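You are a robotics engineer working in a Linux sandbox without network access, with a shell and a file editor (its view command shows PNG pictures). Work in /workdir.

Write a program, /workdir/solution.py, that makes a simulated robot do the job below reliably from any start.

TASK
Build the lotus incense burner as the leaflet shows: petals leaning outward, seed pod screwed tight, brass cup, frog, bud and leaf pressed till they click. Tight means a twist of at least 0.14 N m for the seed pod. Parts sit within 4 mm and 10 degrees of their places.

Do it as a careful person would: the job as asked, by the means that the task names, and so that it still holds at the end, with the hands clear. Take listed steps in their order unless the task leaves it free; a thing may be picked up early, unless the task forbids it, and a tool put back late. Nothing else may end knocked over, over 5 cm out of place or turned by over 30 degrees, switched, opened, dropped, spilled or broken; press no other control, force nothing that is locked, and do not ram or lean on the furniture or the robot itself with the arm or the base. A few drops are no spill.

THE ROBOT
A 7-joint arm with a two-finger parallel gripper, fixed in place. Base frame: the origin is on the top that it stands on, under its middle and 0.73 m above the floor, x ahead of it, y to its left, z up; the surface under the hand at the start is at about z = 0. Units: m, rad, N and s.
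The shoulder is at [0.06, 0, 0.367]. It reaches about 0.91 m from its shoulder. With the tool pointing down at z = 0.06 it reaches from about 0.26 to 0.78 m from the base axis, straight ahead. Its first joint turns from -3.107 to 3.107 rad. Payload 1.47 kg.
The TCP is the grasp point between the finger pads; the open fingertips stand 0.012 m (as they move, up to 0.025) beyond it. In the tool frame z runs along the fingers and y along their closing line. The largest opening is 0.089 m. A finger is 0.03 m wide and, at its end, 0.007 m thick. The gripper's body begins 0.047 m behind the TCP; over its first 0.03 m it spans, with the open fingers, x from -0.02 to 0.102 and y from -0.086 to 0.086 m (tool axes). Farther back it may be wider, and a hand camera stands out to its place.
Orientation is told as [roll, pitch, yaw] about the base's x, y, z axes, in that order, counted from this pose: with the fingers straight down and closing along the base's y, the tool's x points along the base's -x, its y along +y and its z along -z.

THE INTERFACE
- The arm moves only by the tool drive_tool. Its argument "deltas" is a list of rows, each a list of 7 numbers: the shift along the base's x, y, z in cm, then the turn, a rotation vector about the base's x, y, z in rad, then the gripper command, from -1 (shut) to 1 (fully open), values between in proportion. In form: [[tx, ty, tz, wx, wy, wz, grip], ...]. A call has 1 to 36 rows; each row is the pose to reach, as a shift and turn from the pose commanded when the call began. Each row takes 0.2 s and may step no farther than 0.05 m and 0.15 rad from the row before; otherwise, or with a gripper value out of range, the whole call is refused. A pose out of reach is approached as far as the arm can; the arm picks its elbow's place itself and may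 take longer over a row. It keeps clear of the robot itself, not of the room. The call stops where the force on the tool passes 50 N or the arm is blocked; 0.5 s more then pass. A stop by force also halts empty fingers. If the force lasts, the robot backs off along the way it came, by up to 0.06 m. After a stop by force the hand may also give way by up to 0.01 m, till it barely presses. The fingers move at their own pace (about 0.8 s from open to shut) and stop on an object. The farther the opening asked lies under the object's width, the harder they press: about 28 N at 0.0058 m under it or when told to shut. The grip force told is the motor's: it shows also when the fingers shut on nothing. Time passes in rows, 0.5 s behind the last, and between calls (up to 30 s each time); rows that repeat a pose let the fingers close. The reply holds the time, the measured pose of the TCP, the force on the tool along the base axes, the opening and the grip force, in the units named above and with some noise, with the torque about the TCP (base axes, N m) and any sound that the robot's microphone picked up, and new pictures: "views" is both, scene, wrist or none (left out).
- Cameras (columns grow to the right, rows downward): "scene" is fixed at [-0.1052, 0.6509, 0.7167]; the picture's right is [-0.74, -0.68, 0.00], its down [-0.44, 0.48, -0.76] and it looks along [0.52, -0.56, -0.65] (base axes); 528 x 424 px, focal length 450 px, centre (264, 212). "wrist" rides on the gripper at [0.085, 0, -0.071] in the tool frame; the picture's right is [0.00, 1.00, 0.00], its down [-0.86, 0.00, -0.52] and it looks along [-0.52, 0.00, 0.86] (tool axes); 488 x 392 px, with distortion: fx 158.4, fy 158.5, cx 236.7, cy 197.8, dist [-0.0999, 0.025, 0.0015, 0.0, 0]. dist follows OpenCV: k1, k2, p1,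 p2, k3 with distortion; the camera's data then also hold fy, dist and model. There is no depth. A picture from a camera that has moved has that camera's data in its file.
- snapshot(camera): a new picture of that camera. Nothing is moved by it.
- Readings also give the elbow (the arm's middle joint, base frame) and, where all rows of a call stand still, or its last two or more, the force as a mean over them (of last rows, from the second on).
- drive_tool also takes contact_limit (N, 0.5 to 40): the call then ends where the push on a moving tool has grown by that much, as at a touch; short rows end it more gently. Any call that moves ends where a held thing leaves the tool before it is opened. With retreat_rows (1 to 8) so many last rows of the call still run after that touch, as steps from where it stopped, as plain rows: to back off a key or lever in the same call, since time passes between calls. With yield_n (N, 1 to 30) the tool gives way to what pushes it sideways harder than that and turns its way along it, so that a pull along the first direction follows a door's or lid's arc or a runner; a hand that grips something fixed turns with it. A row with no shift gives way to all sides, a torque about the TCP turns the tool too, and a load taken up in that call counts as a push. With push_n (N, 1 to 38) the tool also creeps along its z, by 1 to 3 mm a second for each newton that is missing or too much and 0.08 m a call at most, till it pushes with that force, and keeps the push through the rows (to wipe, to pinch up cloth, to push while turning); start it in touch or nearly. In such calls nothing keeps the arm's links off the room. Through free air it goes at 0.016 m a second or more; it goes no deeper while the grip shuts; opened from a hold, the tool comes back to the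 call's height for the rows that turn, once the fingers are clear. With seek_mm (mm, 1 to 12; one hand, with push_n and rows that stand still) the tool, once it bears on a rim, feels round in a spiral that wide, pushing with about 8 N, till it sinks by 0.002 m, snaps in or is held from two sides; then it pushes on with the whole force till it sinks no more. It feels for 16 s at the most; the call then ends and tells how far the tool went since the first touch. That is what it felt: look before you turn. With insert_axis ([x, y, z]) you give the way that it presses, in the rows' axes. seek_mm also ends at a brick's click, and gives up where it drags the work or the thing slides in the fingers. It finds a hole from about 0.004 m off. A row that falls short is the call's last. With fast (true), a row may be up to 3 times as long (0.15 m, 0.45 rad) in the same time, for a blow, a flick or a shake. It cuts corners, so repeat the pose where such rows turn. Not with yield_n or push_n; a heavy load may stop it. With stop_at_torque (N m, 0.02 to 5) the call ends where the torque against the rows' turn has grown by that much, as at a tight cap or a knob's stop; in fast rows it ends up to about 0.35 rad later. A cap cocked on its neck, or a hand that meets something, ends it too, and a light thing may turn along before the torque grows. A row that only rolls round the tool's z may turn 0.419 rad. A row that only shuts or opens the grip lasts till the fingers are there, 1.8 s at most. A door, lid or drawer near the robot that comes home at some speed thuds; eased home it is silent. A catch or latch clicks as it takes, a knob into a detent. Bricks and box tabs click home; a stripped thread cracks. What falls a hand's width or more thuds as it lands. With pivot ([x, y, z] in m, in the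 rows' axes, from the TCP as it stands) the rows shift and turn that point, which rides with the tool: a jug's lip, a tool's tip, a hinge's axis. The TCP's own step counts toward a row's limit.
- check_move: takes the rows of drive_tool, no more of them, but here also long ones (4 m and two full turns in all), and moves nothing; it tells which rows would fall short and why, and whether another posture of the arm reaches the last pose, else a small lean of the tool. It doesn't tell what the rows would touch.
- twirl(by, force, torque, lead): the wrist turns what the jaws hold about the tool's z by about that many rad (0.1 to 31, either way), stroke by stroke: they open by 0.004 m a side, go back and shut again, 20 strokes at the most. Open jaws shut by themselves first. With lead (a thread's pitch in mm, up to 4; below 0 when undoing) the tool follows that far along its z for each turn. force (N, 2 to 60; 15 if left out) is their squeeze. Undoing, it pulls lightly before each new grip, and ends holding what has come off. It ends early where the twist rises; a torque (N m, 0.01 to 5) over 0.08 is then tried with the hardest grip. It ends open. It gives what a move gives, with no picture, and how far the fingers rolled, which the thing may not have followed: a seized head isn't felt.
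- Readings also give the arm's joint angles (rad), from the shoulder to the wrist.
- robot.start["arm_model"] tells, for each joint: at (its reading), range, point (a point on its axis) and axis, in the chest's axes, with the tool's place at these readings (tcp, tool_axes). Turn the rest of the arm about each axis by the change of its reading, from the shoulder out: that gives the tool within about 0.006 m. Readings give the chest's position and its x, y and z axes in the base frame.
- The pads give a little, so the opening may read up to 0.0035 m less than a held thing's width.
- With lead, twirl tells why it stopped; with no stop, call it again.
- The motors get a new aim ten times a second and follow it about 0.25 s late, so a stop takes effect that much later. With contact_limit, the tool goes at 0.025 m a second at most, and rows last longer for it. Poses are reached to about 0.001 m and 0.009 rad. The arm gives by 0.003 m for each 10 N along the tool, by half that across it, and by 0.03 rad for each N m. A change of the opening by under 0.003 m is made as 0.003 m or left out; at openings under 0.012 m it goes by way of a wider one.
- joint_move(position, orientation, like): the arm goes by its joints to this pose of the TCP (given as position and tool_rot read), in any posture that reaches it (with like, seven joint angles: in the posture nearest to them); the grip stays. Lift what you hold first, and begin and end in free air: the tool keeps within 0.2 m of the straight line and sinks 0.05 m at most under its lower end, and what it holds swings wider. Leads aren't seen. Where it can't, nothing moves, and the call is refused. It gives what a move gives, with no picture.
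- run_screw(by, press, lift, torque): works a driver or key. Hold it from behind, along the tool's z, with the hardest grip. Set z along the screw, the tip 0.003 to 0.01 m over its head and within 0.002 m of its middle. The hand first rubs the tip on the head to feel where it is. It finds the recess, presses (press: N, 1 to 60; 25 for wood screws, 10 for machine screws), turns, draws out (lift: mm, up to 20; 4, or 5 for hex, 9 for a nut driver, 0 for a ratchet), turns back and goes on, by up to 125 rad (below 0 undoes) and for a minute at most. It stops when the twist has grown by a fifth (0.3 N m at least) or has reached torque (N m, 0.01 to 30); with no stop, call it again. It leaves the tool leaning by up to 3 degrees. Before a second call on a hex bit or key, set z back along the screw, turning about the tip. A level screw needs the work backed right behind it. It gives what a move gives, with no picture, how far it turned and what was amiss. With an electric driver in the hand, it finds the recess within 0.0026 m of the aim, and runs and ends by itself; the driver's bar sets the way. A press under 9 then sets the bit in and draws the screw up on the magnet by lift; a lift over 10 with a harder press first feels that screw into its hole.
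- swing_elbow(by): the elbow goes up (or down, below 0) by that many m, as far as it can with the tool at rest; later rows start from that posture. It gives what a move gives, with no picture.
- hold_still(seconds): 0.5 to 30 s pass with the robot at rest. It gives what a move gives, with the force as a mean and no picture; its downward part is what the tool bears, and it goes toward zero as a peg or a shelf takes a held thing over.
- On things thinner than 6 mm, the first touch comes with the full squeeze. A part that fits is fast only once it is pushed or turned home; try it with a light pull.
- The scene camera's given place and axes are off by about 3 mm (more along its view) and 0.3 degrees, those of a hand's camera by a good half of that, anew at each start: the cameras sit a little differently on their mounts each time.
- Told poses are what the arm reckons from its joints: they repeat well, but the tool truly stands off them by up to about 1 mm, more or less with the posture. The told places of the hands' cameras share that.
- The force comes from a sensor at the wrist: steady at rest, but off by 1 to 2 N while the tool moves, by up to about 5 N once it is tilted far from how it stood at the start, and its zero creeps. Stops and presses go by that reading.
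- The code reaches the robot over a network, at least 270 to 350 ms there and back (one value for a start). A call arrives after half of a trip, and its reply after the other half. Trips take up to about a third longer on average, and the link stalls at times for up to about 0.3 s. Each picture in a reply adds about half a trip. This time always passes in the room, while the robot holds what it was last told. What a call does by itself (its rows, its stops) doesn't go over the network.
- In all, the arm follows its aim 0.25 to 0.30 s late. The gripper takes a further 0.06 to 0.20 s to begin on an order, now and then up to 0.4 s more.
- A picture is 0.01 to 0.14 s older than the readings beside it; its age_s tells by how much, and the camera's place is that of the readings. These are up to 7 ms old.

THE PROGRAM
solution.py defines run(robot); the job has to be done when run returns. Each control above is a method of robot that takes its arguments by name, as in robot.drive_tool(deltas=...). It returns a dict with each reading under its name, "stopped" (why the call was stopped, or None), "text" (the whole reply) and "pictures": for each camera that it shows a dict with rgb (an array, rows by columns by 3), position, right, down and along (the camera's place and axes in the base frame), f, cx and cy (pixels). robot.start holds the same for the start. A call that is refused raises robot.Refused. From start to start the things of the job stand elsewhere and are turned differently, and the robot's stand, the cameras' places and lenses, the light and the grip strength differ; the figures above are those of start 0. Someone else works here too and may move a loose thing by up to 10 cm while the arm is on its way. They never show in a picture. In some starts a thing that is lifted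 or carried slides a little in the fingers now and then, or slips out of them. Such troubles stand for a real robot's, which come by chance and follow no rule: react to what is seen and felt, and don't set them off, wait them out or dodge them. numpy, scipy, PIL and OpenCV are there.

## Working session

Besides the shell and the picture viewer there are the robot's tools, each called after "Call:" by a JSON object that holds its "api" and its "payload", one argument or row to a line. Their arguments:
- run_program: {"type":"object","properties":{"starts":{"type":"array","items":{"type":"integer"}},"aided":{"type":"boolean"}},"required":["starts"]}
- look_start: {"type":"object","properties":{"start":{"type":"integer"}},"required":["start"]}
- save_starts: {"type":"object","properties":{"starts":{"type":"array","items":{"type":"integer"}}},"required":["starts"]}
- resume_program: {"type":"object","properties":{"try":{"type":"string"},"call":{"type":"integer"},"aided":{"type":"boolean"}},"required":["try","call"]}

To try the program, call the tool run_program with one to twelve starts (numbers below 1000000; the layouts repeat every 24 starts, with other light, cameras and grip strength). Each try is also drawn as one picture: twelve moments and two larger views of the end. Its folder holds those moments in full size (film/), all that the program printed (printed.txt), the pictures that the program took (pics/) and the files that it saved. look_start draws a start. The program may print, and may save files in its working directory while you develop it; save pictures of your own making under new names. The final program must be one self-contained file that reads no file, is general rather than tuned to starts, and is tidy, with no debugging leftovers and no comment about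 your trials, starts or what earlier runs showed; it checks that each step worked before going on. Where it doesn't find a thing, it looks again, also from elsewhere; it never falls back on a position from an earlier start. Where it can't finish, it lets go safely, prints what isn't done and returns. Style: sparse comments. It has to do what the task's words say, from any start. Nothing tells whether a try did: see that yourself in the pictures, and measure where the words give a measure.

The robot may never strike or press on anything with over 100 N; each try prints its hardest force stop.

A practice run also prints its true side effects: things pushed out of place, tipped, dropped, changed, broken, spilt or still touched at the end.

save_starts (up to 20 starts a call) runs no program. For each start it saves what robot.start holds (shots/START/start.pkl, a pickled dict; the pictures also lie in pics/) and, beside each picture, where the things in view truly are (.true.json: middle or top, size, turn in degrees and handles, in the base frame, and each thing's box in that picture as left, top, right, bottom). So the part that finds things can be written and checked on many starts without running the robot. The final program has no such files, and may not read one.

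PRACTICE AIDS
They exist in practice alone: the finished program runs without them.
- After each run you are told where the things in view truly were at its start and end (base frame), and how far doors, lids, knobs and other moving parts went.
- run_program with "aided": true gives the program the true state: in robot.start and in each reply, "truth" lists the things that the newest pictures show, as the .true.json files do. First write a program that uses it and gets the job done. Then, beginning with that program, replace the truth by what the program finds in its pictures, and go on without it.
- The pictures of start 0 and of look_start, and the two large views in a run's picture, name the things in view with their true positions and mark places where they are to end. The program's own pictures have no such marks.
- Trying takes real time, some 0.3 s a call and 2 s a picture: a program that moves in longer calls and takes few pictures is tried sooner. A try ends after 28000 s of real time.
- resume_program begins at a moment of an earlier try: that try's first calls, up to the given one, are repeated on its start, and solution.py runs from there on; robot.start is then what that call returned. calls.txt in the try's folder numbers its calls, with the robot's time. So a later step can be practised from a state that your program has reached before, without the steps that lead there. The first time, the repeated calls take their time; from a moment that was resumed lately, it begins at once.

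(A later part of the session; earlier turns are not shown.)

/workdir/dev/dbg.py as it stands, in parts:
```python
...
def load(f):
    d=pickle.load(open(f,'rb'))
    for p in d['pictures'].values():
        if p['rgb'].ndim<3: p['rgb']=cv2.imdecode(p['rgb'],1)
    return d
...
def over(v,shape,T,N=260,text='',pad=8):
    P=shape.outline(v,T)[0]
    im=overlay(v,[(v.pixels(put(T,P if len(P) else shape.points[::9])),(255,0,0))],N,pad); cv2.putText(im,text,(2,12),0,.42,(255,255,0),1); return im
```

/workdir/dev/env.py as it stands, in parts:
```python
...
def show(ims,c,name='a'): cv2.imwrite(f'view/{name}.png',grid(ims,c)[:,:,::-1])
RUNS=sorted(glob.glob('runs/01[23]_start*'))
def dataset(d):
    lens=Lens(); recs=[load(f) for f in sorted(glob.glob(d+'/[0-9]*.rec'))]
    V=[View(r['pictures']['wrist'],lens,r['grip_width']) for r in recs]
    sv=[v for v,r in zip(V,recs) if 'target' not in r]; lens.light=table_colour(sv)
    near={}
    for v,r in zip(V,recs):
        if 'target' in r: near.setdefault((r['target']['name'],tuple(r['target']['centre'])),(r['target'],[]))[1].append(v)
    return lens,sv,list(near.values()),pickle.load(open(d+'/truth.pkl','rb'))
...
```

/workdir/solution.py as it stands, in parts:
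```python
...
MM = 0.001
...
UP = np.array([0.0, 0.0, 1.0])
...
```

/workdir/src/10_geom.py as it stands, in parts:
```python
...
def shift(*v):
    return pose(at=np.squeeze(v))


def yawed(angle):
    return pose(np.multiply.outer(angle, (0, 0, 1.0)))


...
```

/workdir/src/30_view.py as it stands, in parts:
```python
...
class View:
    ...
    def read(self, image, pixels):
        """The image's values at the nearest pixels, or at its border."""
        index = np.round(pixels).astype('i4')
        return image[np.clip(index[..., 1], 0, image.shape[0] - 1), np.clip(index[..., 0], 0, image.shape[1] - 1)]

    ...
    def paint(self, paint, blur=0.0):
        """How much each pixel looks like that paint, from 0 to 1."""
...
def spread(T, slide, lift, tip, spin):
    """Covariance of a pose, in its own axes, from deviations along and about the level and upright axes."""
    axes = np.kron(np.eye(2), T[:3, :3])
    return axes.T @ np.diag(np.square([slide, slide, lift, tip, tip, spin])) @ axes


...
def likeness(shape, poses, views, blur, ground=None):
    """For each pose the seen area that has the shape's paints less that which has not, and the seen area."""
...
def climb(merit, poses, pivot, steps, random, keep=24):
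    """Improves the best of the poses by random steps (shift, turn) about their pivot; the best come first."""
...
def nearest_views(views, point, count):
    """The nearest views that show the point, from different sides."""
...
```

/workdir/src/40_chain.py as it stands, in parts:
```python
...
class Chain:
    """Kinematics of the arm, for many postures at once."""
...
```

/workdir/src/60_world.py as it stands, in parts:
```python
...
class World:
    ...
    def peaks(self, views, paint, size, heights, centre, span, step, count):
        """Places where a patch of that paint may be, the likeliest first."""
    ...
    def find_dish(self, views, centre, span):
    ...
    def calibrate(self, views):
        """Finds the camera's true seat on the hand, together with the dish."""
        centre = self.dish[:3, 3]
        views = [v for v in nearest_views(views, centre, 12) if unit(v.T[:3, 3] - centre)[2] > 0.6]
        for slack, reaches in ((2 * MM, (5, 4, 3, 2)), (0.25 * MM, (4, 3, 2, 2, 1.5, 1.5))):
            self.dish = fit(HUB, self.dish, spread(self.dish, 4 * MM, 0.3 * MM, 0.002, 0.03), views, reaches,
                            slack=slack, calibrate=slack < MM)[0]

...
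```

```bash
cd /workdir; cat src/40_chain.py src/50_hand.py
```

```text
# ---------------------------------------------------------------- the arm

class Chain:
    """Kinematics of the arm, for many postures at once."""

    def __init__(self, start):
        model, chest = start['arm_model'], np.array(start['chest position'])
        self.rest = np.array(model['at'])
        self.low, self.high = np.array(model['range']).T
        self.points = np.array(model['point']) + chest
        self.axes = unit(np.array(model['axis'], float))
        self.tool = frame(np.array(model['tool_axes']).T, np.array(model['tcp']) + chest)
        self.foot = self.points[0] * (1, 1, 0)
        self.cross = np.cross(np.eye(3), self.axes[:, None])

    def forward(self, q):
        """Tool poses, joint points and joint axes."""
        R, t = np.tile(np.eye(3), (len(q), 1, 1)), np.zeros((len(q), 3))
        points, axes = [], []
        for point, axis, K, angle in zip(self.points, self.axes, self.cross, (q - self.rest).T):
            points.append(R @ point + t)
            axes.append(R @ axis)
            R = R @ (np.eye(3) + np.sin(angle)[:, None, None] * K + (1 - np.cos(angle))[:, None, None] * (K @ K))
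            t = points[-1] - R @ point
        T = np.tile(np.eye(4), (len(q), 1, 1))
        T[:, :3, :3], T[:, :3, 3] = R, t
        return T @ self.tool, np.stack(points, 1), np.stack(axes, 1)

    def solve(self, T, q, rounds=30):
        """Postures near q that reach T, and whether they do."""
        q, todo = np.array(q, float), np.arange(len(T))
        low, high = self.low + 0.12, self.high - 0.12
        for _ in range(rounds):
            now, points, axes = self.forward(q[todo])
            error = np.hstack([T[todo, :3, 3] - now[:, :3, 3], 0.25 * rotvec(T[todo] @ inv(now))])
            busy = np.abs(error).max(1) > 0.5 * MM
            todo, error, now, points, axes = todo[busy], error[busy], now[busy], points[busy], axes[busy]
            if not len(todo):
                break
            J = np.concatenate([np.cross(axes, now[:, None, :3, 3] - points), 0.25 * axes], -1)
            for _ in range(2):
                normal = np.swapaxes(J, 1, 2) @ J + 2e-4 * np.eye(6)
                step = (J @ np.linalg.solve(normal, error[..., None]))[..., 0]
                J[((q[todo] <= low) & (step < 0)) | ((q[todo] >= high) & (step > 0))] = 0
            step *= np.minimum(1, 0.5 / (np.abs(step).max(1, keepdims=True) + 1e-9))
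            q[todo] = np.clip(q[todo] + step, low, high)
        done = np.ones(len(T), bool)
        done[todo] = False
        return q, done

    def seeds(self, T, swing, flip):
        """Rough postures for T with the elbow swung aside and the wrist flipped or not."""
        wrist = T[:, :3, 3] - 0.247 * T[:, :3, 2] - self.points[0]
        wrist -= unit(wrist * (1, 1, 0)) * (-0.06 if flip else 0.06)
        span = np.clip(norm(wrist, axis=1), 0.15, 0.63)
        bend = np.arccos(np.clip((span ** 2 - 0.298 ** 2 - 0.351 ** 2) / (2 * 0.298 * 0.351), -1, 1))
        lift = np.arctan2(0.351 * np.sin(bend), 0.298 + 0.351 * np.cos(bend))
        q = np.zeros((len(T), 7))
        q[:, 0] = heading(wrist) - 0.8 * swing
        q[:, 1] = np.arctan2(norm(wrist[:, :2], axis=1), wrist[:, 2]) - lift - 0.18
        q[:, 2] = swing
        q[:, 3] = bend + 0.4
        _, _, axes = self.forward(q)
        along, hinge, z = axes[:, 4], axes[:, 5], T[:, :3, 2]
        wanted = unit(np.cross(along, z)) * (-1 if flip else 1)
        q[:, 4] = np.arctan2((np.cross(hinge, wanted) * along).sum(1), (hinge * wanted).sum(1))
        q[:, 5] = np.arccos(np.clip((along * z).sum(1), -1, 1)) * (-1 if flip else 1)
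        q[:, 6] = rotvec(inv(self.forward(q)[0]) @ T)[:, 2]
        return np.clip(q, self.low + 0.12, self.high - 0.12)

    def balls(self, q):
        """Centres of the balls, of radii BALLS, that cover the links."""
        T, points, axes = self.forward(q)
        elbow, wrist = points[:, 3], points[:, 4]
        centres = [elbow] + [wrist - s * axes[:, 4] for s in (0.3, 0.22, 0.15, 0.08)]
        centres += [wrist + s * axes[:, 5] for s in (-0.03, 0.03)]
        centres += [T[:, :3, 3] - s * T[:, :3, 2] for s in (0.27, 0.22, 0.17, 0.12)]
        return np.stack(centres, 1)


BALLS = np.array([75, 60, 52, 52, 52, 52, 52, 48, 48, 48, 48]) * MM


WIDEST = 0.089
CAMERA = frame(np.array([(0, 1, 0), (-0.8555, 0, -0.5178), (-0.5178, 0, 0.8555)]).T, (0.085, 0, -0.071))


def fingertip(opening):
    return np.sqrt((55 * MM) ** 2 - (opening / 2 - 9 * MM) ** 2) - 29.7 * MM


def hand_blocks(inner, outer):
    """The hand as blocks (x from, x to, |y| from, |y| to, z to) that reach back along the tool without end."""
    a, b, tip = inner / 2 / MM, outer / 2 / MM, fingertip(inner) / MM
    return MM * np.array([(-15, 15, a, b + 7, tip), (-15, 15, a, b + 12, tip - 18), (-17, 17, a, b + 24, tip - 37),
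                          (-19, 19, a, b + 40, tip - 51), (-23, 23, -1, 56, -45), (-40, 40, -1, 52, -75),
                          (20, 84, -1, 23, -66), (80, 117, -1, 23, -57)])


def block_corners(blocks):
    return np.vstack([lattice(b[:2], (-b[3], b[3]), (b[4], -0.1)) for b in blocks])


def block_distance(blocks, points):
    """Distance of points (tool frame) to the nearest block."""
    x, y, z = points[..., 0], np.abs(points[..., 1]), points[..., 2]
    best = np.full(x.shape, 1.0, 'f4')
    for x0, x1, y0, y1, z1 in blocks.astype('f4'):
        dx, dy = np.maximum(np.maximum(x0 - x, x - x1), 0), np.maximum(np.maximum(y0 - y, y - y1), 0)
        dz = np.maximum(np.maximum(z - z1, -0.15 - z), 0)
        np.minimum(best, dx * dx + dy * dy + dz * dz, out=best)
    return np.sqrt(best)


def own_body(foot):
    """Points on the robot's mounting plate, its post and its column."""
    plate = lattice(np.arange(-140, 141, 10), np.arange(-215, 216, 10), (0, 35, 70, 100)) * MM
    rings = lattice(np.arange(0, 6.28, 0.25), np.arange(0.1, 0.44, 0.015))
    post = lattice(np.arange(0, 6.28, 0.6), np.arange(0.1, 0.9, 0.015))
    return np.vstack([plate, polar(rings[:, 0], 0.066, rings[:, 1]) + foot,
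                      polar(post[:, 0], 0.03, post[:, 1]) + (-0.09, 0.16, 0)])


class Space:
    """What stands about, as points above a flat top."""

    def __init__(self, chain, fine=(), rough=()):
        self.chain = chain
        self.own = cKDTree(own_body(chain.foot))
        self.fine = np.vstack([np.zeros((0, 3)), *fine])
        self.rough = np.vstack([self.own.data, *rough])
        self.others = cKDTree(np.vstack([[(0, 0, -1)], thinned(self.fine, 8 * MM), *rough]))

    def hand_room(self, T, inner, outer):
        """Free room around the hand at poses T, which lie close together."""
        blocks = hand_blocks(inner, outer)
        room = put(T, block_corners(blocks))[..., 2].min(1)
        centre = T[:, :3, 3].mean(0)
        far = norm(self.fine - centre, axis=1)
        top = np.minimum(put(T, block_corners(blocks[3:]))[..., 2].min() - 0.012, centre[2])
        fine = self.fine[(far < 0.075) | ((far < 0.2) & (self.fine[:, 2] > top))]
        rough = self.rough[norm(self.rough - centre, axis=1) < 0.21]
        for points, margin in ((fine, 0), (rough, 5 * MM)):
            for i in range(0, len(T) * bool(len(points)), 40):
                local = inv(T[i:i + 40]).astype('f4')
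                local = points.astype('f4') @ np.swapaxes(local[:, :3, :3], 1, 2) + local[:, None, :3, 3]
                room[i:i + 40] = np.minimum(room[i:i + 40], block_distance(blocks, local).min(1) - margin)
        return room

    def arm_room(self, q):
        balls = self.chain.balls(q)
        room = np.minimum(self.others.query(balls, distance_upper_bound=0.15)[0], balls[..., 2]) - BALLS
        own = self.own.query(balls[:, 2:], distance_upper_bound=0.15)[0] - BALLS[2:]
        return np.minimum(room.min(1), own.min(1))

    def travel_room(self, q, opening, load):
        """Free room around arm, hand and load in postures q, roughly."""
        T = self.chain.forward(q)[0]
        tip, half = fingertip(opening), opening / 2
        points = np.vstack([block_corners(hand_blocks(opening, opening)[[0, 3, 7]]), load,
                            lattice([0], (-half, 0, half), (tip, 0, -0.03)), [(0.06, 0, -0.07)]])
        points = put(T, points)
        room = np.minimum(self.others.query(points, distance_upper_bound=0.1)[0], points[..., 2] - 0.03)
        room = np.minimum(room, self.own.query(points, distance_upper_bound=0.1)[0])
        return np.minimum(room.min(1), self.arm_room(q) + 0.01)

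    def postures(self, T, near):
        """For each pose the best posture and its cost, which is infinite where there is none."""
        best, costs = np.zeros((len(T), 7)), np.full(len(T), np.inf)
        chain = self.chain
        starts = [np.tile(near, (len(T), 1))]
        starts += [chain.seeds(T, swing, flip) for swing, flip in SWINGS]
        for seed in starts:
            q, done = chain.solve(T, seed)
            i = np.flatnonzero(done)
            if not len(i):
                continue
            q, room = q[i], self.arm_room(q[i])
            slack = np.minimum(q - chain.low, chain.high - q).min(1)
            cost = (0.5 * np.abs(q[:, 2]) + 0.35 * np.abs(q[:, 4]) + 0.12 * np.abs(q - near).max(1)
                    + 1.5 * (q[:, 5] < 0) + 3 * np.maximum(0.35 - np.abs(q[:, 5]), 0)
                    + 4 * np.maximum(0.35 - slack, 0) + 3 * np.maximum(1.0 - q[:, 3], 0)
                    + 40 * np.maximum(0.045 - room, 0))
            better = (room > 0.012) & (cost < costs[i])
            best[i[better]], costs[i[better]] = q[better], cost[better]
        return best, costs


SWINGS = ((0, False), (0.6, False), (-0.6, False), (1.2, False), (-1.2, False), (0.7, True), (-0.7, True))


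class Hand:
    """The robot's calls, with the commanded pose kept track of."""

    def __init__(self, robot):
        self.robot, self.chain = robot, Chain(robot.start)
        self.opening, self.load = WIDEST, np.zeros((0, 3))
        self.random = np.random.default_rng(0)
        self.note(robot.start)
        self.aim = self.at

    def note(self, reply):
        self.reply = reply
        self.at = frame(Rotation.from_euler('xyz', reply['tool_rot']).as_matrix() @ TOOL_DOWN, reply['position'])
        self.q, self.width = np.array(reply['joint angles']), reply['grip_width']
        self.force = np.array(reply['contact_force'])
        return reply

    def rows(self, path):
        grip = np.clip(2 * self.opening / WIDEST - 1, -1, 1)
        return [[*(100 * (T[:3, 3] - self.aim[:3, 3])).tolist(), *rotvec(T @ inv(self.aim)).tolist(), float(grip)]
                for T in path]

    def drive(self, path, **options):
        reply = self.note(self.robot.drive_tool(deltas=self.rows(path), **options))
        self.aim = self.at if reply['stopped'] or 'short' in reply['text'] else path[-1]
        return reply

    def line(self, goal, speed):
        far, turn = gap(self.aim, goal)
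        count = int(np.clip(np.ceil(max(far / (0.2 * speed), turn / 0.1)), 1, 34))
        return list(between(self.aim, goal, np.arange(1, count + 1) / count))

    def move(self, goal, speed=0.1, **options):
        return self.drive(self.line(goal, speed) + [goal], **options)

    def can_move(self, *goals):
        return 'every row is in reach' in self.robot.check_move(deltas=self.rows(goals))['text']

    def grip(self, opening, **options):
        self.opening = opening
        return self.drive([self.aim] * 3, **options)

    def jump(self, T, q):
        angles = Rotation.from_matrix(T[:3, :3] @ TOOL_DOWN).as_euler('xyz')
        try:
            self.note(self.robot.joint_move(position=T[:3, 3].tolist(), orientation=angles.tolist(), like=q.tolist()))
        except self.robot.Refused as refusal:
            raise Setback(f'the arm cannot get there ({refusal})')
        self.aim = T
        if self.reply['stopped'] or gap(self.at, T)[0] > 8 * MM:
            self.aim = self.at
            raise Setback('the arm was stopped on its way')

    def route(self, goal, space):
        """Postures that lead to the goal through free air."""
        ends = space.travel_room(np.array([self.q, goal]), self.opening, self.load)

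        def free(route):
            legs = [np.linspace(a, b, int(np.abs(b - a).max() / 0.05) + 3) for a, b in zip(route, route[1:])]
            q = np.vstack(legs)
            away = np.stack([np.abs(q - end).max(1) for end in (self.q, goal)], 1)
            needed = np.minimum((ends - 4 * MM + 0.06 * away).min(1), 0.04)
            return (space.travel_room(q, self.opening, self.load) >= needed).all()

        def raised(q, by):
            T = self.chain.forward(q[None])[0]
            out = T[0, :3, 3] * (1, 1, 0) - self.chain.foot
            return self.chain.solve(shift(by * UP + 2 * by * (0.4 * unit(out) - out)) @ T, q[None])[0][0]

        middle = (self.q + goal) / 2
        routes = [[]] + [[raised(middle, h)] for h in (0.06, 0.15)]
        routes += [[raised(self.q, h), raised(goal, h)] for h in (0.08, 0.16, 0.26)]
        for _ in range(60):
            via = np.clip(middle + self.random.normal(0, 0.4, 7), self.chain.low + 0.3, self.chain.high - 0.3)
            routes.append([raised(self.q, 0.12), raised(via, 0.2), raised(goal, 0.12)])
            while routes:
                route = [self.q, *routes.pop(0), goal]
                if free(route):
                    return route
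        raise Setback('no free way for the arm')

    def legs(self, a, b):
        """Splits a joint move till the tool keeps near its straight line."""
        path = self.chain.forward(np.linspace(a, b, 9))[0][:, :3, 3]
        bow = norm(path - np.linspace(path[0], path[-1], 9), axis=1).max()
        if bow < 0.14 and path[:, 2].min() > min(path[0, 2], path[-1, 2]) - 0.03:
            return [b]
        return self.legs(a, (a + b) / 2) + self.legs((a + b) / 2, b)

    def travel(self, T, q, space):
        route = self.route(q, space)
        stops = [stop for a, b in zip(route, route[1:]) for stop in self.legs(a, b)]
        for stop in stops[:-1]:
            self.jump(self.chain.forward(stop[None])[0][0], stop)
        self.jump(T, q)

    def face(self, target, eyes, space, limit=0.02):
        """Takes the camera to the handiest of the given places, with the target in its free view."""
        rays = unit(np.asarray(target) - np.atleast_2d(eyes))
        turns = unit(np.cross(UP, rays + (1e-6, 0, 0))) * np.arccos(rays[:, 2:])
        sights = pose(turns, np.atleast_2d(eyes))[:, None, None] @ yawed(np.arange(0, 360, 30) * DEG)[:, None]
        T = (sights @ pose(np.outer((-8 * DEG, -22 * DEG), (1, 0, 0))) @ inv(CAMERA)).reshape(-1, 4, 4)
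        T = T[T[:, 2, 2] < -0.5]
        q, cost = space.postures(T, self.q)
        cost += 0.25 * np.abs(q - self.q).max(1) + 1.5 * (1 + T[:, 2, 2])
        cost[space.travel_room(q, self.opening, self.load) < limit] = np.inf
        for i in np.argsort(cost)[:4]:
            if np.isfinite(cost[i]):
                try:
                    self.travel(T[i], q[i], space)
                    return True
                except Setback:
                    continue
        return False
```

```bash
cd /workdir; cat src/60_world.py dev/t_find.py dev/env.py dev/dbg.py dev/e_collect.py dev/build.sh
```

```text
# ---------------------------------------------------------------- what stands where

class Part:
    def __init__(self, kind, T, merit, sure=False):
        self.kind, self.T, self.merit = kind, T, merit
        self.doubt = spread(T, 2 * MM, 2 * MM, 0.1, 0.1)
        self.seat, self.views, self.troubles = None, [], 0

    @property
    def heart(self):
        return put(self.T, self.kind.heart)


class World:
    def __init__(self, chain, lens):
        self.chain, self.lens = chain, lens
        self.random = np.random.default_rng(1)
        self.views, self.racks, self.parts = [], [], []
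        self.dish = self.leaflet = self.wall = None

    def peaks(self, views, paint, size, heights, centre, span, step, count):
        """Places where a patch of that paint may be, the likeliest first."""
        side = np.arange(-span, span + step / 2, step)
        points = lattice(side, side, heights) + centre * (1, 1, 0)
        score = votes(views, paint, points, size).reshape(len(side), len(side), -1)
        best = score.max(-1)
        top = (best == ndimage.maximum_filter(best, max(int(0.6 * size / step), 3))) & (best > 0.04)
        places = points.reshape(score.shape + (3,))[(*np.nonzero(top), score.argmax(-1)[top])]
        return places[np.argsort(-best[top])][:count]

    def ground(self, points):
        height = np.zeros(points.shape[:-1])
        for T in self.racks:
            local = np.abs(put(inv(T), points))
            height[(local[..., 0] < 0.105) & (local[..., 1] < 0.11)] = RACK_TOP
        if self.dish is not None:
            local = put(inv(self.dish), points)[..., :2] / MM
            for at, radius, z in (((0, 0), 118, 10), ((0, 0), 57, 27), ((0, 0), 35, 41),
                                  (GREEN_SOCKET, 10, 25), (PINK_SOCKET, 10, 25)):
                height[norm(local - at, axis=-1) < radius] = z * MM
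        return height

    def find_dish(self, views, centre, span):
        best = None
        covers = self.covers(seated=False)
        for place in self.peaks(views, GLAZE, 0.2, [0.012], centre, span, 0.015, 4):
            near = nearest_views(views, place, 3)
            if not near:
                continue
            level = np.array([1, 1, 0])
            rim = polar(np.arange(0, 6.28, 0.2), 0.104, 0.012)

            def merit(poses, _):
                return sum(v.read(v.paint(GLAZE, 1.5), v.pixels(put(poses, rim))).mean(1)
                           - v.read(v.paint(GLAZE, 1.5), v.pixels(put(poses, rim * (1.3, 1.3, 0)))).mean(1)
                           for v in near)

            T = shift(place * level + self.random.normal(0, 0.04, (400, 3)) * level)
            T = climb(merit, T, (0, 0, 0), [(s * MM * level, 0) for s in (12, 8, 5, 3, 2, 1)], self.random, 4)[0]
            turned = T @ yawed(np.arange(0, 360, 1.0) * DEG)
            score = sum(v.read(v.paint(paint, 1.5), v.pixels(put(turned, [(*np.multiply(at, MM), 0.023)])))[:, 0]
                        for v in near for paint, at in ((GREEN, GREEN_SOCKET), (PINK, PINK_SOCKET)))
            T = turned[ndimage.gaussian_filter1d(score, 3, mode='wrap').argmax()]
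            T, _, support = fit(HUB, T, spread(T, 4 * MM, 0.3 * MM, 0.002, 0.04), near, (4, 3, 2, 2),
                                covers + self.seated_at(T), slack=2 * MM)
            if support > 0.35 and score.max() > 0.4 and (best is None or support > best[0]):
                best = support, T

    def calibrate(self, views):
        """Finds the camera's true seat on the hand, together with the dish."""
        centre = self.dish[:3, 3]
        views = [v for v in nearest_views(views, centre, 12) if unit(v.T[:3, 3] - centre)[2] > 0.6]
        for slack, reaches in ((2 * MM, (5, 4, 3, 2)), (0.25 * MM, (4, 3, 2, 2, 1.5, 1.5))):
            self.dish = fit(HUB, self.dish, spread(self.dish, 4 * MM, 0.3 * MM, 0.002, 0.03), views, reaches,
                            slack=slack, calibrate=slack < MM)[0]

    def find_racks(self):
        self.racks, level = [], np.array([1, 1, 0])
        for place in self.peaks(self.views, WOOD, 0.2, [RACK_TOP], self.dish[:3, 3], 0.42, 0.015, 4):
            near = nearest_views(self.views, place, 4)
            if self.ground(place[None])[0] or not near:
                continue
            T = shift(place * level + self.random.normal(0, 0.02, (300, 3)) * level) @ yawed(np.arange(300) * 0.1)
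            T = climb(lambda poses, _: likeness(RACK, poses, near, 2.0)[0], T, (0, 0, 0),
                      [(s * MM * level, s * 0.01 * UP) for s in (10, 7, 5, 3)], self.random, 4)[0]
            fits = [fit(RACK, guess, spread(T, 0.01, 0.3 * MM, 0.002, 0.1), near, (8, 6, 4, 3, 2))
                    for guess in (T, T @ yawed(np.pi / 2))]
            T, _, support = max(fits, key=lambda f: f[2])
            if support > 0.35 and np.divide(*likeness(RACK, T[None], near, 0))[0] > 0.3:
                self.racks.append(T)

    def find_line(self, inner, outer, poses, turn):
        """The pose at which the inner points are most clearly brighter than the outer ones."""
        def merit(poses, stage):
            score = 0
            for view in self.views:
                level = view.kept('level', lambda: np.log(cv2.blur(view.rgb.mean(-1), (3, 3)) + 10))
                a, b = view.pixels(put(poses, inner)), view.pixels(put(poses, outer))
                step = np.clip(view.read(level, a) - view.read(level, b), -0.3, 0.45)
                plain = view.read(view.paint(TOP), b) + 0.3
                score += (step * plain * ~view.read(view.hand_mask(), a) * ~view.read(view.hand_mask(), b)).mean(1)
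            return score
        steps = [(s * MM * np.array([1, 1, 0]), s * turn * UP) for s in (12, 10, 8, 6, 4, 3, 2, 1)]
        return climb(merit, poses, (0, 0, 0), steps, self.random, 10)[0]

    def find_leaflet(self):
        """The leaflet's board, which faces the dish, and the wall behind it."""
        count, across, up = 4000, np.linspace(-0.2, 0.2, 15), np.linspace(0.01, 0.13, 5)
        away = heading(self.dish[:3, 3] - self.chain.foot) + self.random.uniform(-1.3, 1.3, count)
        places = self.random.uniform((0.13, -0.12, 0), (0.36, 0.12, 0), (count, 3))
        poses = shift(self.dish[:3, 3]) @ yawed(away) @ pose(at=places)
        sides = lattice([0], (-1, 1), up)
        board = pitched(28.5 * DEG)
        inner = put(board, np.vstack([lattice([0], across, [0.007]), sides * (1, 0.203, 1)]))
        outer = np.vstack([lattice([-0.012], across, [0]), put(board, sides * (1, 0.222, 1))])
        T = self.find_line(inner, outer, poses, 0.005)
        self.leaflet = fit(LEAFLET, T, spread(T, 0.01, 0.5 * MM, 0.003, 0.04), nearest_views(self.views, T[:3, 3], 6),
                           (6, 4, 3, 2))[0]
        along = np.r_[-0.5:-0.24:0.03, 0.26:0.5:0.03]
        poses = self.leaflet @ shift(self.random.uniform((0.15, 0, 0), (0.26, 0, 0), (300, 3)))
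        poses = poses @ yawed(self.random.uniform(-0.08, 0.08, 300))
        self.wall = self.find_line(lattice([0], along, [0.012]), lattice([-0.01], along, [0]), poses, 0.002)

    def seated_at(self, dish):
        return [(p.kind.shape, dish @ p.seat) for p in self.parts if p.seat is not None]

    def covers(self, but=None, seated=True):
        return [(p.kind.shape, p.T) for p in self.parts if p is not but and (seated or p.seat is None)]

    def search(self, kind, place, views, wide=4 * MM, guess=None, but=None):
        """The part of that kind about that place that fits the views best."""
        shape, count = kind.shape, 900
        tilt = self.random.choice(np.r_[kind.lies, kind.lies[0], 0], count)
        odd = self.random.random(count) < 0.4
        tilt[odd] = self.random.uniform(-2.3, 2.3, odd.sum())
        roll = pose(np.outer(odd * self.random.normal(0, 0.4, count), (1, 0, 0)))
        poses = yawed(self.random.uniform(0, 2 * np.pi, count)) @ roll @ pitched(tilt) @ shift(-kind.heart)
        poses = shift(place + self.random.normal(0, wide, (count, 3))) @ poses
        hull = thinned(shape.hull, 6 * MM)
        scale = shape.size * views[0].focal[0] / norm(place - views[0].T[:3, 3])

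        def merit(poses, stage):
            lowest = put(poses, hull)[..., 2].min(1)
            blur = round(0.06 * scale + 0.5) if stage < 0.4 else 0.7
            return likeness(shape, poses, views, blur, self.ground)[0] + 8 * np.minimum(lowest + 1.5 * MM, 0)

        steps = [(s * (0.3 * MM + 0.015 * shape.size), s * 0.04) for s in (5, 5, 4, 3, 3, 2, 2, 1.5, 1)]
        found, tried = [], []
        for T in [*([] if guess is None else [guess]), *climb(merit, poses, kind.heart, steps, self.random)]:
            if len(tried) < 5 and all(norm(put(T, hull) - put(other, hull), axis=1).mean() > 0.12 * shape.size
                                      and not (kind.spins and T[:3, 2] @ other[:3, 2] > 0.98 and kind is not FROG)
                                      for other in tried):
                tried.append(T)
                found.append(self.refine(kind, T, spread(T, 3 * MM, 3 * MM, 0.15, 0.15), views, (3, 3, 2, 1.5), but))
        return max(found, key=lambda part: part.merit)

    def refine(self, kind, T, doubt, views, reaches, but=None):
        T, doubt, support = fit(kind.shape, T, doubt, views, reaches, self.covers(but), self.ground)
        score, total = likeness(kind.shape, T[None], views, 0, self.ground)
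        lowest = put(T, kind.shape.hull)[:, 2].min()
        merit = (support + np.clip(score[0] / total[0], -0.5, 1)) / 2 + 40 * min(lowest + 2 * MM, 0)
        part = Part(kind, T, merit)
        part.doubt, part.support, part.colour = doubt, support, score[0] / total[0]
        return part

    def in_reach(self, place):
        local = put(inv(self.leaflet), place)
        return (norm(place[:2] - self.chain.foot[:2]) < 0.82 and put(inv(self.wall), place)[0] < 0
                and not (local[0] > 0.02 + 0.55 * local[2] and abs(local[1]) < 0.2)
                and not (abs(place[0]) < 0.11 and abs(place[1]) < 0.19))

    def candidates(self, kind, views, count, centre=None, span=0.62):
        """Parts of that kind that the views show and that aren't known yet, the likeliest first."""
        size = 2 * norm(np.ptp(kind.shape.meshes[0].reshape(-1, 3), axis=0)) / 3
        heights = [0.008, 0.02, 0.034, 0.048] + [0.075, 0.09, 0.105] * (kind in (BUD, LEAF))
        centre = self.dish[:3, 3] if centre is None else centre
        known = [p.heart for p in self.parts] + list(put(self.dish, np.array([(*PINK_SOCKET, 22), (*GREEN_SOCKET, 22)]) * MM))
        found = []
        for place in self.peaks(views, kind.shape.paints[0], size, heights, centre, span, max(size / 6, 4 * MM), 30):
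            near = nearest_views(views, place, 3)
            if len(found) >= count or not near or not self.in_reach(place):
                continue
            if min(norm(place - other) for other in known) > 0.016:
                part = self.search(kind, place, near)
                if min(norm(part.heart - other) for other in known) > 0.012:
                    found.append(part)
                    if part.merit > 0.45:
                        known.append(part.heart)
        return sorted(found, key=lambda part: -part.merit)


exec(open('dev/env.py').read())
runs=[r for r in RUNS if not sys.argv[1:] or r[-2:] in sys.argv[1:]]
for d in runs:
    lens,sv,near,truth=dataset(d); C=Chain(load(d+'/start.rec')); W=World(C,lens); W.views=sv; t0=time.time()
    t,vs=[n for n in near if 'dish' in n[0]['name']][0]
    W.dish=W.find_dish(sv,C.foot,.6); W.calibrate(sv+vs); W.find_racks(); t1=time.time(); W.find_leaflet(); t2=time.time()
    lf=[t for t in truth if t['name']=='leaflet']
    print(d[-7:],'dish',(W.dish[:3,3]-t['centre'])[:2]*1000,round((heading(W.dish[:3,0])/DEG-t['yaw']-90+180)%360-180,1),'racks',len(W.racks),'leaflet',put(inv(W.leaflet),lf[0]['centre'])[:2]*1000 if lf else '',
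      'wall',(inv(W.leaflet)@W.wall)[0,3].round(3),(heading(W.wall[:3,0])/DEG).round(1),round(t1-t0,1),round(t2-t1,1))
    for name,K in [(n,KINDS[n]) for n in('seed pod','lotus bud','lotus leaf','burner frog','small pink petal','large white petal','brass incense cup','incense cone')]:
        t0=time.time(); n=5 if 'petal' in name else 1
        ps=W.candidates(K,sv,n+3); out=[]
        for p in ps:
            ts=[t for t in truth if t['name']==name]; c=put(p.T,K.shape.centre); t=min(ts,key=lambda t:norm(c-t['centre'])); e=norm(c-t['centre'])*1000
            out.append(f"{p.merit:.2f}"+('x' if e>15 else f"({e:.0f},{tilt_of(p.T)/DEG-t['tilt']:.0f})" if e>2.5 or abs(tilt_of(p.T)/DEG-t['tilt'])>6 else ''))
        W.parts+=ps[:n]
        print('  ',K.name[:5],' '.join(out),end=f' [{time.time()-t0:.0f}s]')
    print(); pickle.dump((W.dish,W.racks,W.leaflet,W.wall,lens.correction,[(p.kind.name,p.T) for p in W.parts]),open(d+'/world.pkl','wb'))
import glob,os,sys
os.chdir('/workdir')
exec(compile(''.join(open(f).read() for f in sorted(glob.glob('src/[1-8]*.py')))+open('dev/dbg.py').read(),'src','exec'))
def grid(ims,c):
    ims=list(ims)
    while len(ims)%c: ims.append(np.zeros_like(ims[0]))
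    return np.vstack([np.hstack(ims[i:i+c]) for i in range(0,len(ims),c)])
def show(ims,c,name='a'): cv2.imwrite(f'view/{name}.png',grid(ims,c)[:,:,::-1])
RUNS=sorted(glob.glob('runs/01[23]_start*'))
def dataset(d):
    lens=Lens(); recs=[load(f) for f in sorted(glob.glob(d+'/[0-9]*.rec'))]
    V=[View(r['pictures']['wrist'],lens,r['grip_width']) for r in recs]
    sv=[v for v,r in zip(V,recs) if 'target' not in r]; lens.light=table_colour(sv)
    near={}
    for v,r in zip(V,recs):
        if 'target' in r: near.setdefault((r['target']['name'],tuple(r['target']['centre'])),(r['target'],[]))[1].append(v)
    return lens,sv,list(near.values()),pickle.load(open(d+'/truth.pkl','rb'))
def truth_poses(t):
    K=KINDS[t['name']]; c=np.array(t['centre']); S=K.shape
    if 'petal' in t['name']: Rs=[yawed(t['yaw']*DEG)@pitched(t['tilt']*DEG)] if t['tilt']<100 else [yawed((t['yaw']+a)*DEG)@pitched(-t['tilt']*DEG) for a in range(0,360,10)]
    elif K is FROG: Rs=[yawed((t['yaw']-90)*DEG)]
    else: Rs=[yawed(a*DEG)@pitched(t['tilt']*DEG) for a in (range(0,360,10) if t['tilt']>10 else [0])]
    return K,[shift(c)@R@shift(-S.centre) for R in Rs]
import pickle, time
np.set_printoptions(precision=2, suppress=True, linewidth=170)
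def extra(r): return [l[:230] for l in r['text'].split('\n') if not l.startswith(('t:','position','tool_rot','contact_f','torque','grip_w','grasp_f','joint','elbow','chest','truth'))]
def brief(tag,r): print(tag,'p',r['position'],'F',r['contact_force'],'T',r['torque'],'w',r['grip_width'],extra(r))
def keep(r,name,**kw):
    d={k:v for k,v in r.items() if k not in('text','pictures')}; d.update(kw)
    d['pictures']={c:{**p,'rgb':cv2.imencode('.png',p['rgb'])[1]} for c,p in r['pictures'].items()}
    pickle.dump(d,open(name+'.rec','wb'))
def load(f):
    d=pickle.load(open(f,'rb'))
    for p in d['pictures'].values():
        if p['rgb'].ndim<3: p['rgb']=cv2.imdecode(p['rgb'],1)
    return d
KINDS={'small pink petal':PINK_PETAL,'large white petal':WHITE_PETAL,'seed pod':POD,'brass incense cup':CUP,'incense cone':CONE,'burner frog':FROG,'lotus bud':BUD,'lotus leaf':LEAF}
def overlay(v,sets,N=260,pad=8):
    allp=np.vstack([s[0] for s in sets]); lo=np.maximum(allp.min(0)-pad,0); hi=np.minimum(allp.max(0)+pad,v.rgb.shape[1::-1])
    c=(lo+hi)/2; half=max((hi-lo).max()/2,10); k=N/(2*half)
    M=np.array([[k,0,N/2-k*c[0]],[0,k,N/2-k*c[1]]])
    im=cv2.warpAffine(np.clip(v.rgb*(125/v.lens.light),0,255).astype('u1'),M,(N,N),flags=cv2.INTER_CUBIC)
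    for uv,col in sets:
        for p in uv@M[:,:2].T+M[:,2]: cv2.circle(im,tuple(int(round(x*16)) for x in np.clip(p,-1e4,1e4)),14,col,-1,cv2.LINE_AA,4)
    return im
def over(v,shape,T,N=260,text='',pad=8):
    P=shape.outline(v,T)[0]
    im=overlay(v,[(v.pixels(put(T,P if len(P) else shape.points[::9])),(255,0,0))],N,pad); cv2.putText(im,text,(2,12),0,.42,(255,255,0),1); return im
def run(robot):
    H=Hand(robot); n=[0]; truth={}
    def shot(tag,**kw):
        r=H.drive([H.aim],views='wrist'); keep(r,f'{n[0]:03d}_{tag}',**kw); n[0]+=1
        for t in r.get('truth') or []:
            if not any(k[0]==t['name'] and norm(np.array(k[1])-t['centre'])<0.01 for k in truth): truth[(t['name'],tuple(t['centre']))]=t
        return r
    keep(robot.start,'start')
    D=[t for t in robot.start['truth'] if 'dish' in t['name']] or [{'centre':[.3,0,0]}]
    D=np.array(D[0]['centre'])*(1,1,0); foot=H.chain.foot; a0=heading(D-foot)
    S=Space(H.chain)
    t0=time.time()
    for da,r,h in [(0,.33,.40),(30,.42,.40),(55,.5,.40),(80,.42,.40),(50,.3,.42),(-50,.3,.42),(-80,.42,.40),(-55,.5,.40),(-30,.42,.40)]:
        g=foot+polar(a0+da*DEG,r)
        ok=H.face(g,g+h*UP,S)
        if ok: shot('survey')
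        if not ok: print('no',da)
    room=np.round(a0/(np.pi/4)-0.2)*np.pi/4
    Rm=shift(D)@yawed(room)
    wall=put(Rm,[(0.2+0.55*z,y,z) for y in np.arange(-.23,.24,.01) for z in np.arange(0,.28,.01)]+[(0.35,y,z) for y in np.arange(-.8,.8,.02) for z in np.arange(0,.8,.02)])
    S=Space(H.chain,rough=[wall,lattice(np.arange(-.3,.9,.015),np.arange(-.8,.8,.015),[0.125])])
    for k,t in list(truth.items()):
        c=np.array(t['centre']); out=heading(c-foot)
        if norm(c[:2])>.9 or not any(w in t['name'] for w in('petal','lotus','pod','cup','cone','frog')): continue
        for s in (1,-1):
            eyes=c+polar(out+s*np.array([90,110,130,70,150])*DEG,0.11,0.235)
            if H.face(c,eyes,S,0.005): shot('near',target=t)
            else: print('no view',t['name'],c)
    print(len(truth),H.reply['t'],round(time.time()-t0,1))
    pickle.dump(list(truth.values()),open('truth.pkl','wb'))
#!/bin/bash
cd /workdir
if [ -n "$1" ]; then cat src/[1-8]*.py dev/dbg.py "$@" > solution.py; else cat src/*.py > solution.py; fi
python -m py_compile solution.py && rm -rf __pycache__
```

View /workdir/start0/pics/000_scene.png

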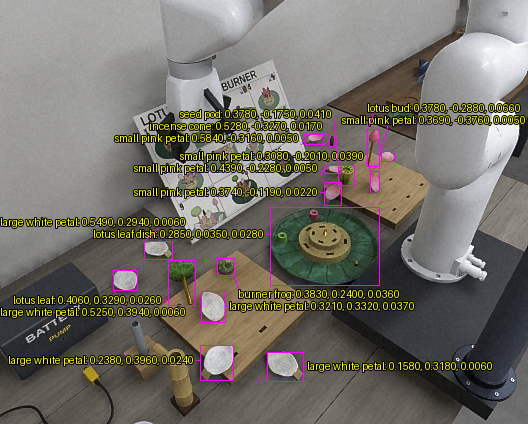

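```bash
cd /workdir; export OMP_NUM_THREADS=1 OPENBLAS_NUM_THREADS=1; cat > /tmp/a.py <<'E'
exec(open('dev/env.py').read())
ims=[]
for d in [RUNS[0],RUNS[3]]:
    lens,sv,near,truth=dataset(d); C=Chain(load(d+'/start.rec')); W=World(C,lens); W.views=sv
    W.dish=W.find_dish(sv,C.foot,.6)
    print([ (t['name'],t['centre'],t['yaw']) for t in truth if 'rack' in t['name']])
    print(W.peaks(W.views, WOOD, 0.2, [RACK_TOP], W.dish[:3, 3], 0.42, 0.015, 4))
    for v in (sv[1],sv[8]):
        ims+= [np.clip(v.rgb*(125/lens.light),0,255).astype('u1'), np.repeat((v.paint(WOOD)*255).astype('u1')[...,None],3,2)]
show(ims,4)
E
python /tmp/a.py
```

```text
[('petal rack', [0.303, -0.235, 0.01], -90.0), ('petal rack', [0.303, 0.295, 0.01], -90.0)]
[[ 0.27  0.27  0.02]
 [ 0.29 -0.25  0.02]]
[('petal rack', [0.303, 0.545, 0.01], -90.0)]
[[0.29 0.01 0.02]
 [0.29 0.56 0.02]]
```

View /workdir/view/a.png

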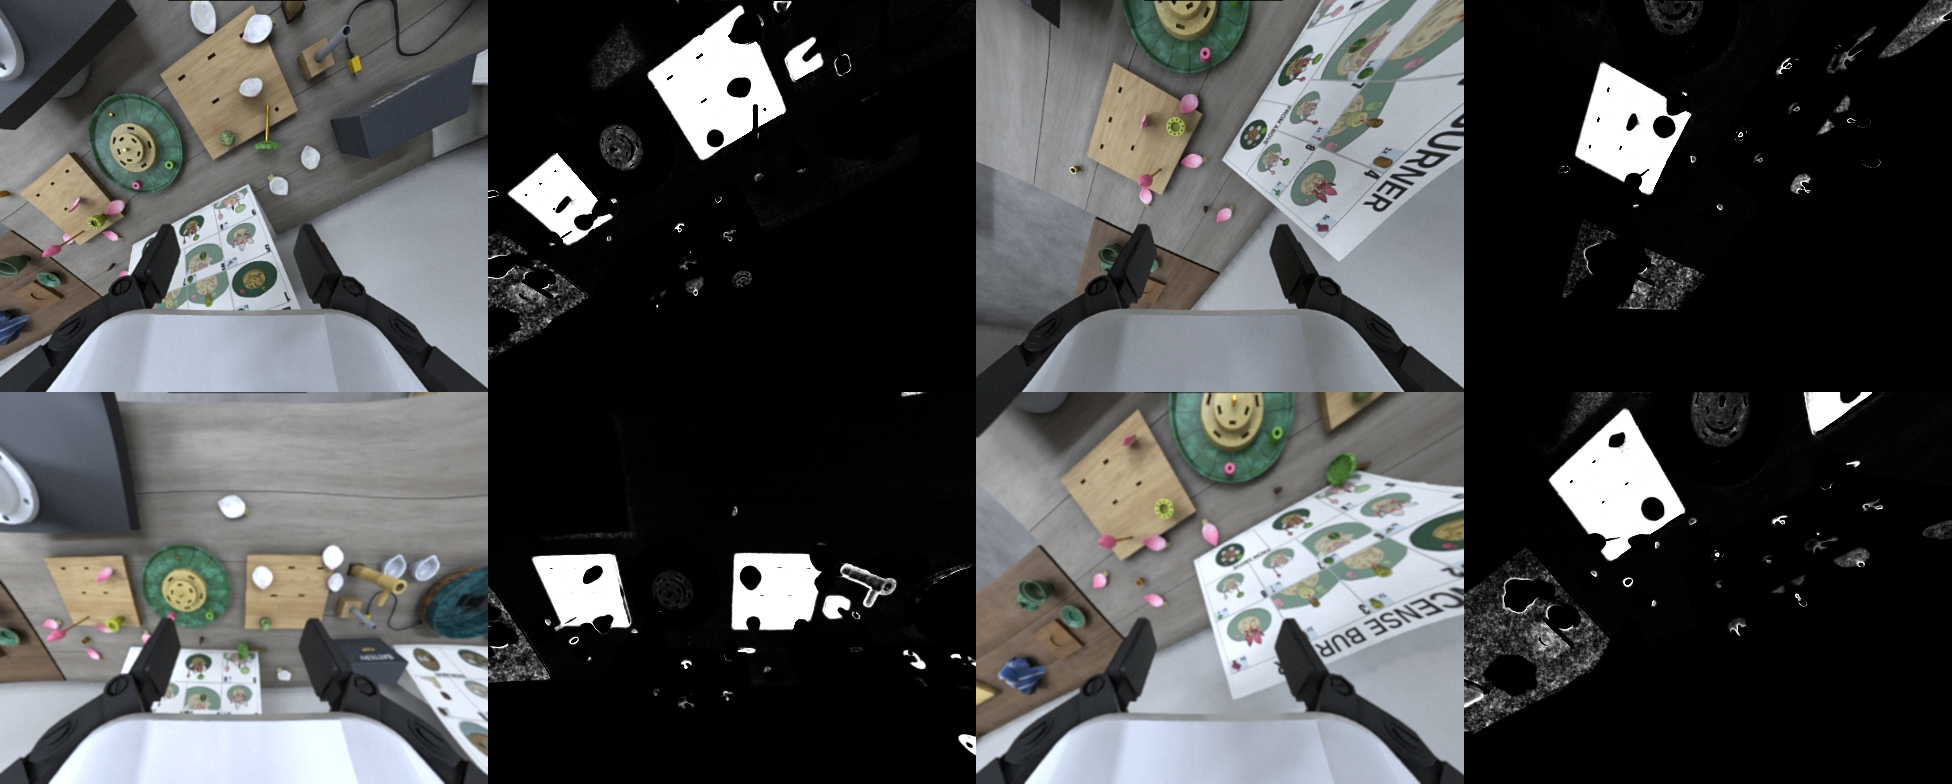

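```bash
cd /workdir; export OMP_NUM_THREADS=1 OPENBLAS_NUM_THREADS=1; cat > /tmp/a.py <<'E'
exec(open('dev/env.py').read())
ims=[]
for d in [RUNS[0],RUNS[3]]:
    lens,sv,near,truth=dataset(d); C=Chain(load(d+'/start.rec')); W=World(C,lens); W.views=sv
    W.dish=W.find_dish(sv,C.foot,.6); W.calibrate(sv); self=W; level=np.array([1,1,0])
    print([ t for t in truth if 'rack' in t['name']])
    for place in W.peaks(W.views, WOOD, 0.2, [RACK_TOP], W.dish[:3, 3], 0.42, 0.015, 4):
            near = nearest_views(self.views, place, 4)
            T = shift(place * level + self.random.normal(0, 0.02, (300, 3)) * level) @ yawed(np.arange(300) * 0.1)
            T = climb(lambda poses, _: likeness(RACK, poses, near, 2.0)[0], T, (0, 0, 0),
                      [(s * MM * level, s * 0.01 * UP) for s in (10, 7, 5, 3)], self.random, 4)[0]
            fits = [fit(RACK, guess, spread(T, 0.01, 0.3 * MM, 0.002, 0.1), near, (8, 6, 4, 3, 2))
                    for guess in (T, T @ yawed(np.pi / 2))]
            print(T[:3,3],[f[2] for f in fits])
            T, _, support = max(fits, key=lambda f: f[2])
            print(T[:3,3],np.divide(*likeness(RACK, T[None], near, 0))[0])
            ims+=[over(v,RACK,T) for v in near[:2]]
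show(ims,4)
E
python /tmp/a.py
```

```text
[{'name': 'petal rack', 'centre': [0.303, -0.235, 0.01], 'size': [0.22, 0.21, 0.02], 'yaw': -90.0, 'tilt': 0, 'foot_top_z': [0.0, 0.02]}, {'name': 'petal rack', 'centre': [0.303, 0.295, 0.01], 'size': [0.22, 0.21, 0.02], 'yaw': -90.0, 'tilt': 0, 'foot_top_z': [0.0, 0.02]}]
[0.26 0.26 0.  ] [np.float64(0.17919578047217385), np.float64(0.16798109007283368)]
[ 0.27  0.26 -0.  ] 0.9860198961809489
[ 0.29 -0.27  0.  ] [np.float64(0.1577516617105583), np.float64(0.14875422036995659)]
[ 0.29 -0.26 -0.  ] 0.9881639304234477
[{'name': 'petal rack', 'centre': [0.303, 0.545, 0.01], 'size': [0.22, 0.21, 0.02], 'yaw': -90.0, 'tilt': 0, 'foot_top_z': [0.0, 0.02]}]
[ 0.26 -0.03  0.  ] [np.float64(0.10593692391662606), np.float64(0.11786745246767244)]
[ 0.27 -0.04 -0.  ] 0.9443182243292535
[0.31 0.57 0.  ] [np.float64(0.3175581181250025), np.float64(0.21123682297402788)]
[ 0.3   0.57 -0.  ] 0.9785755668483516
```

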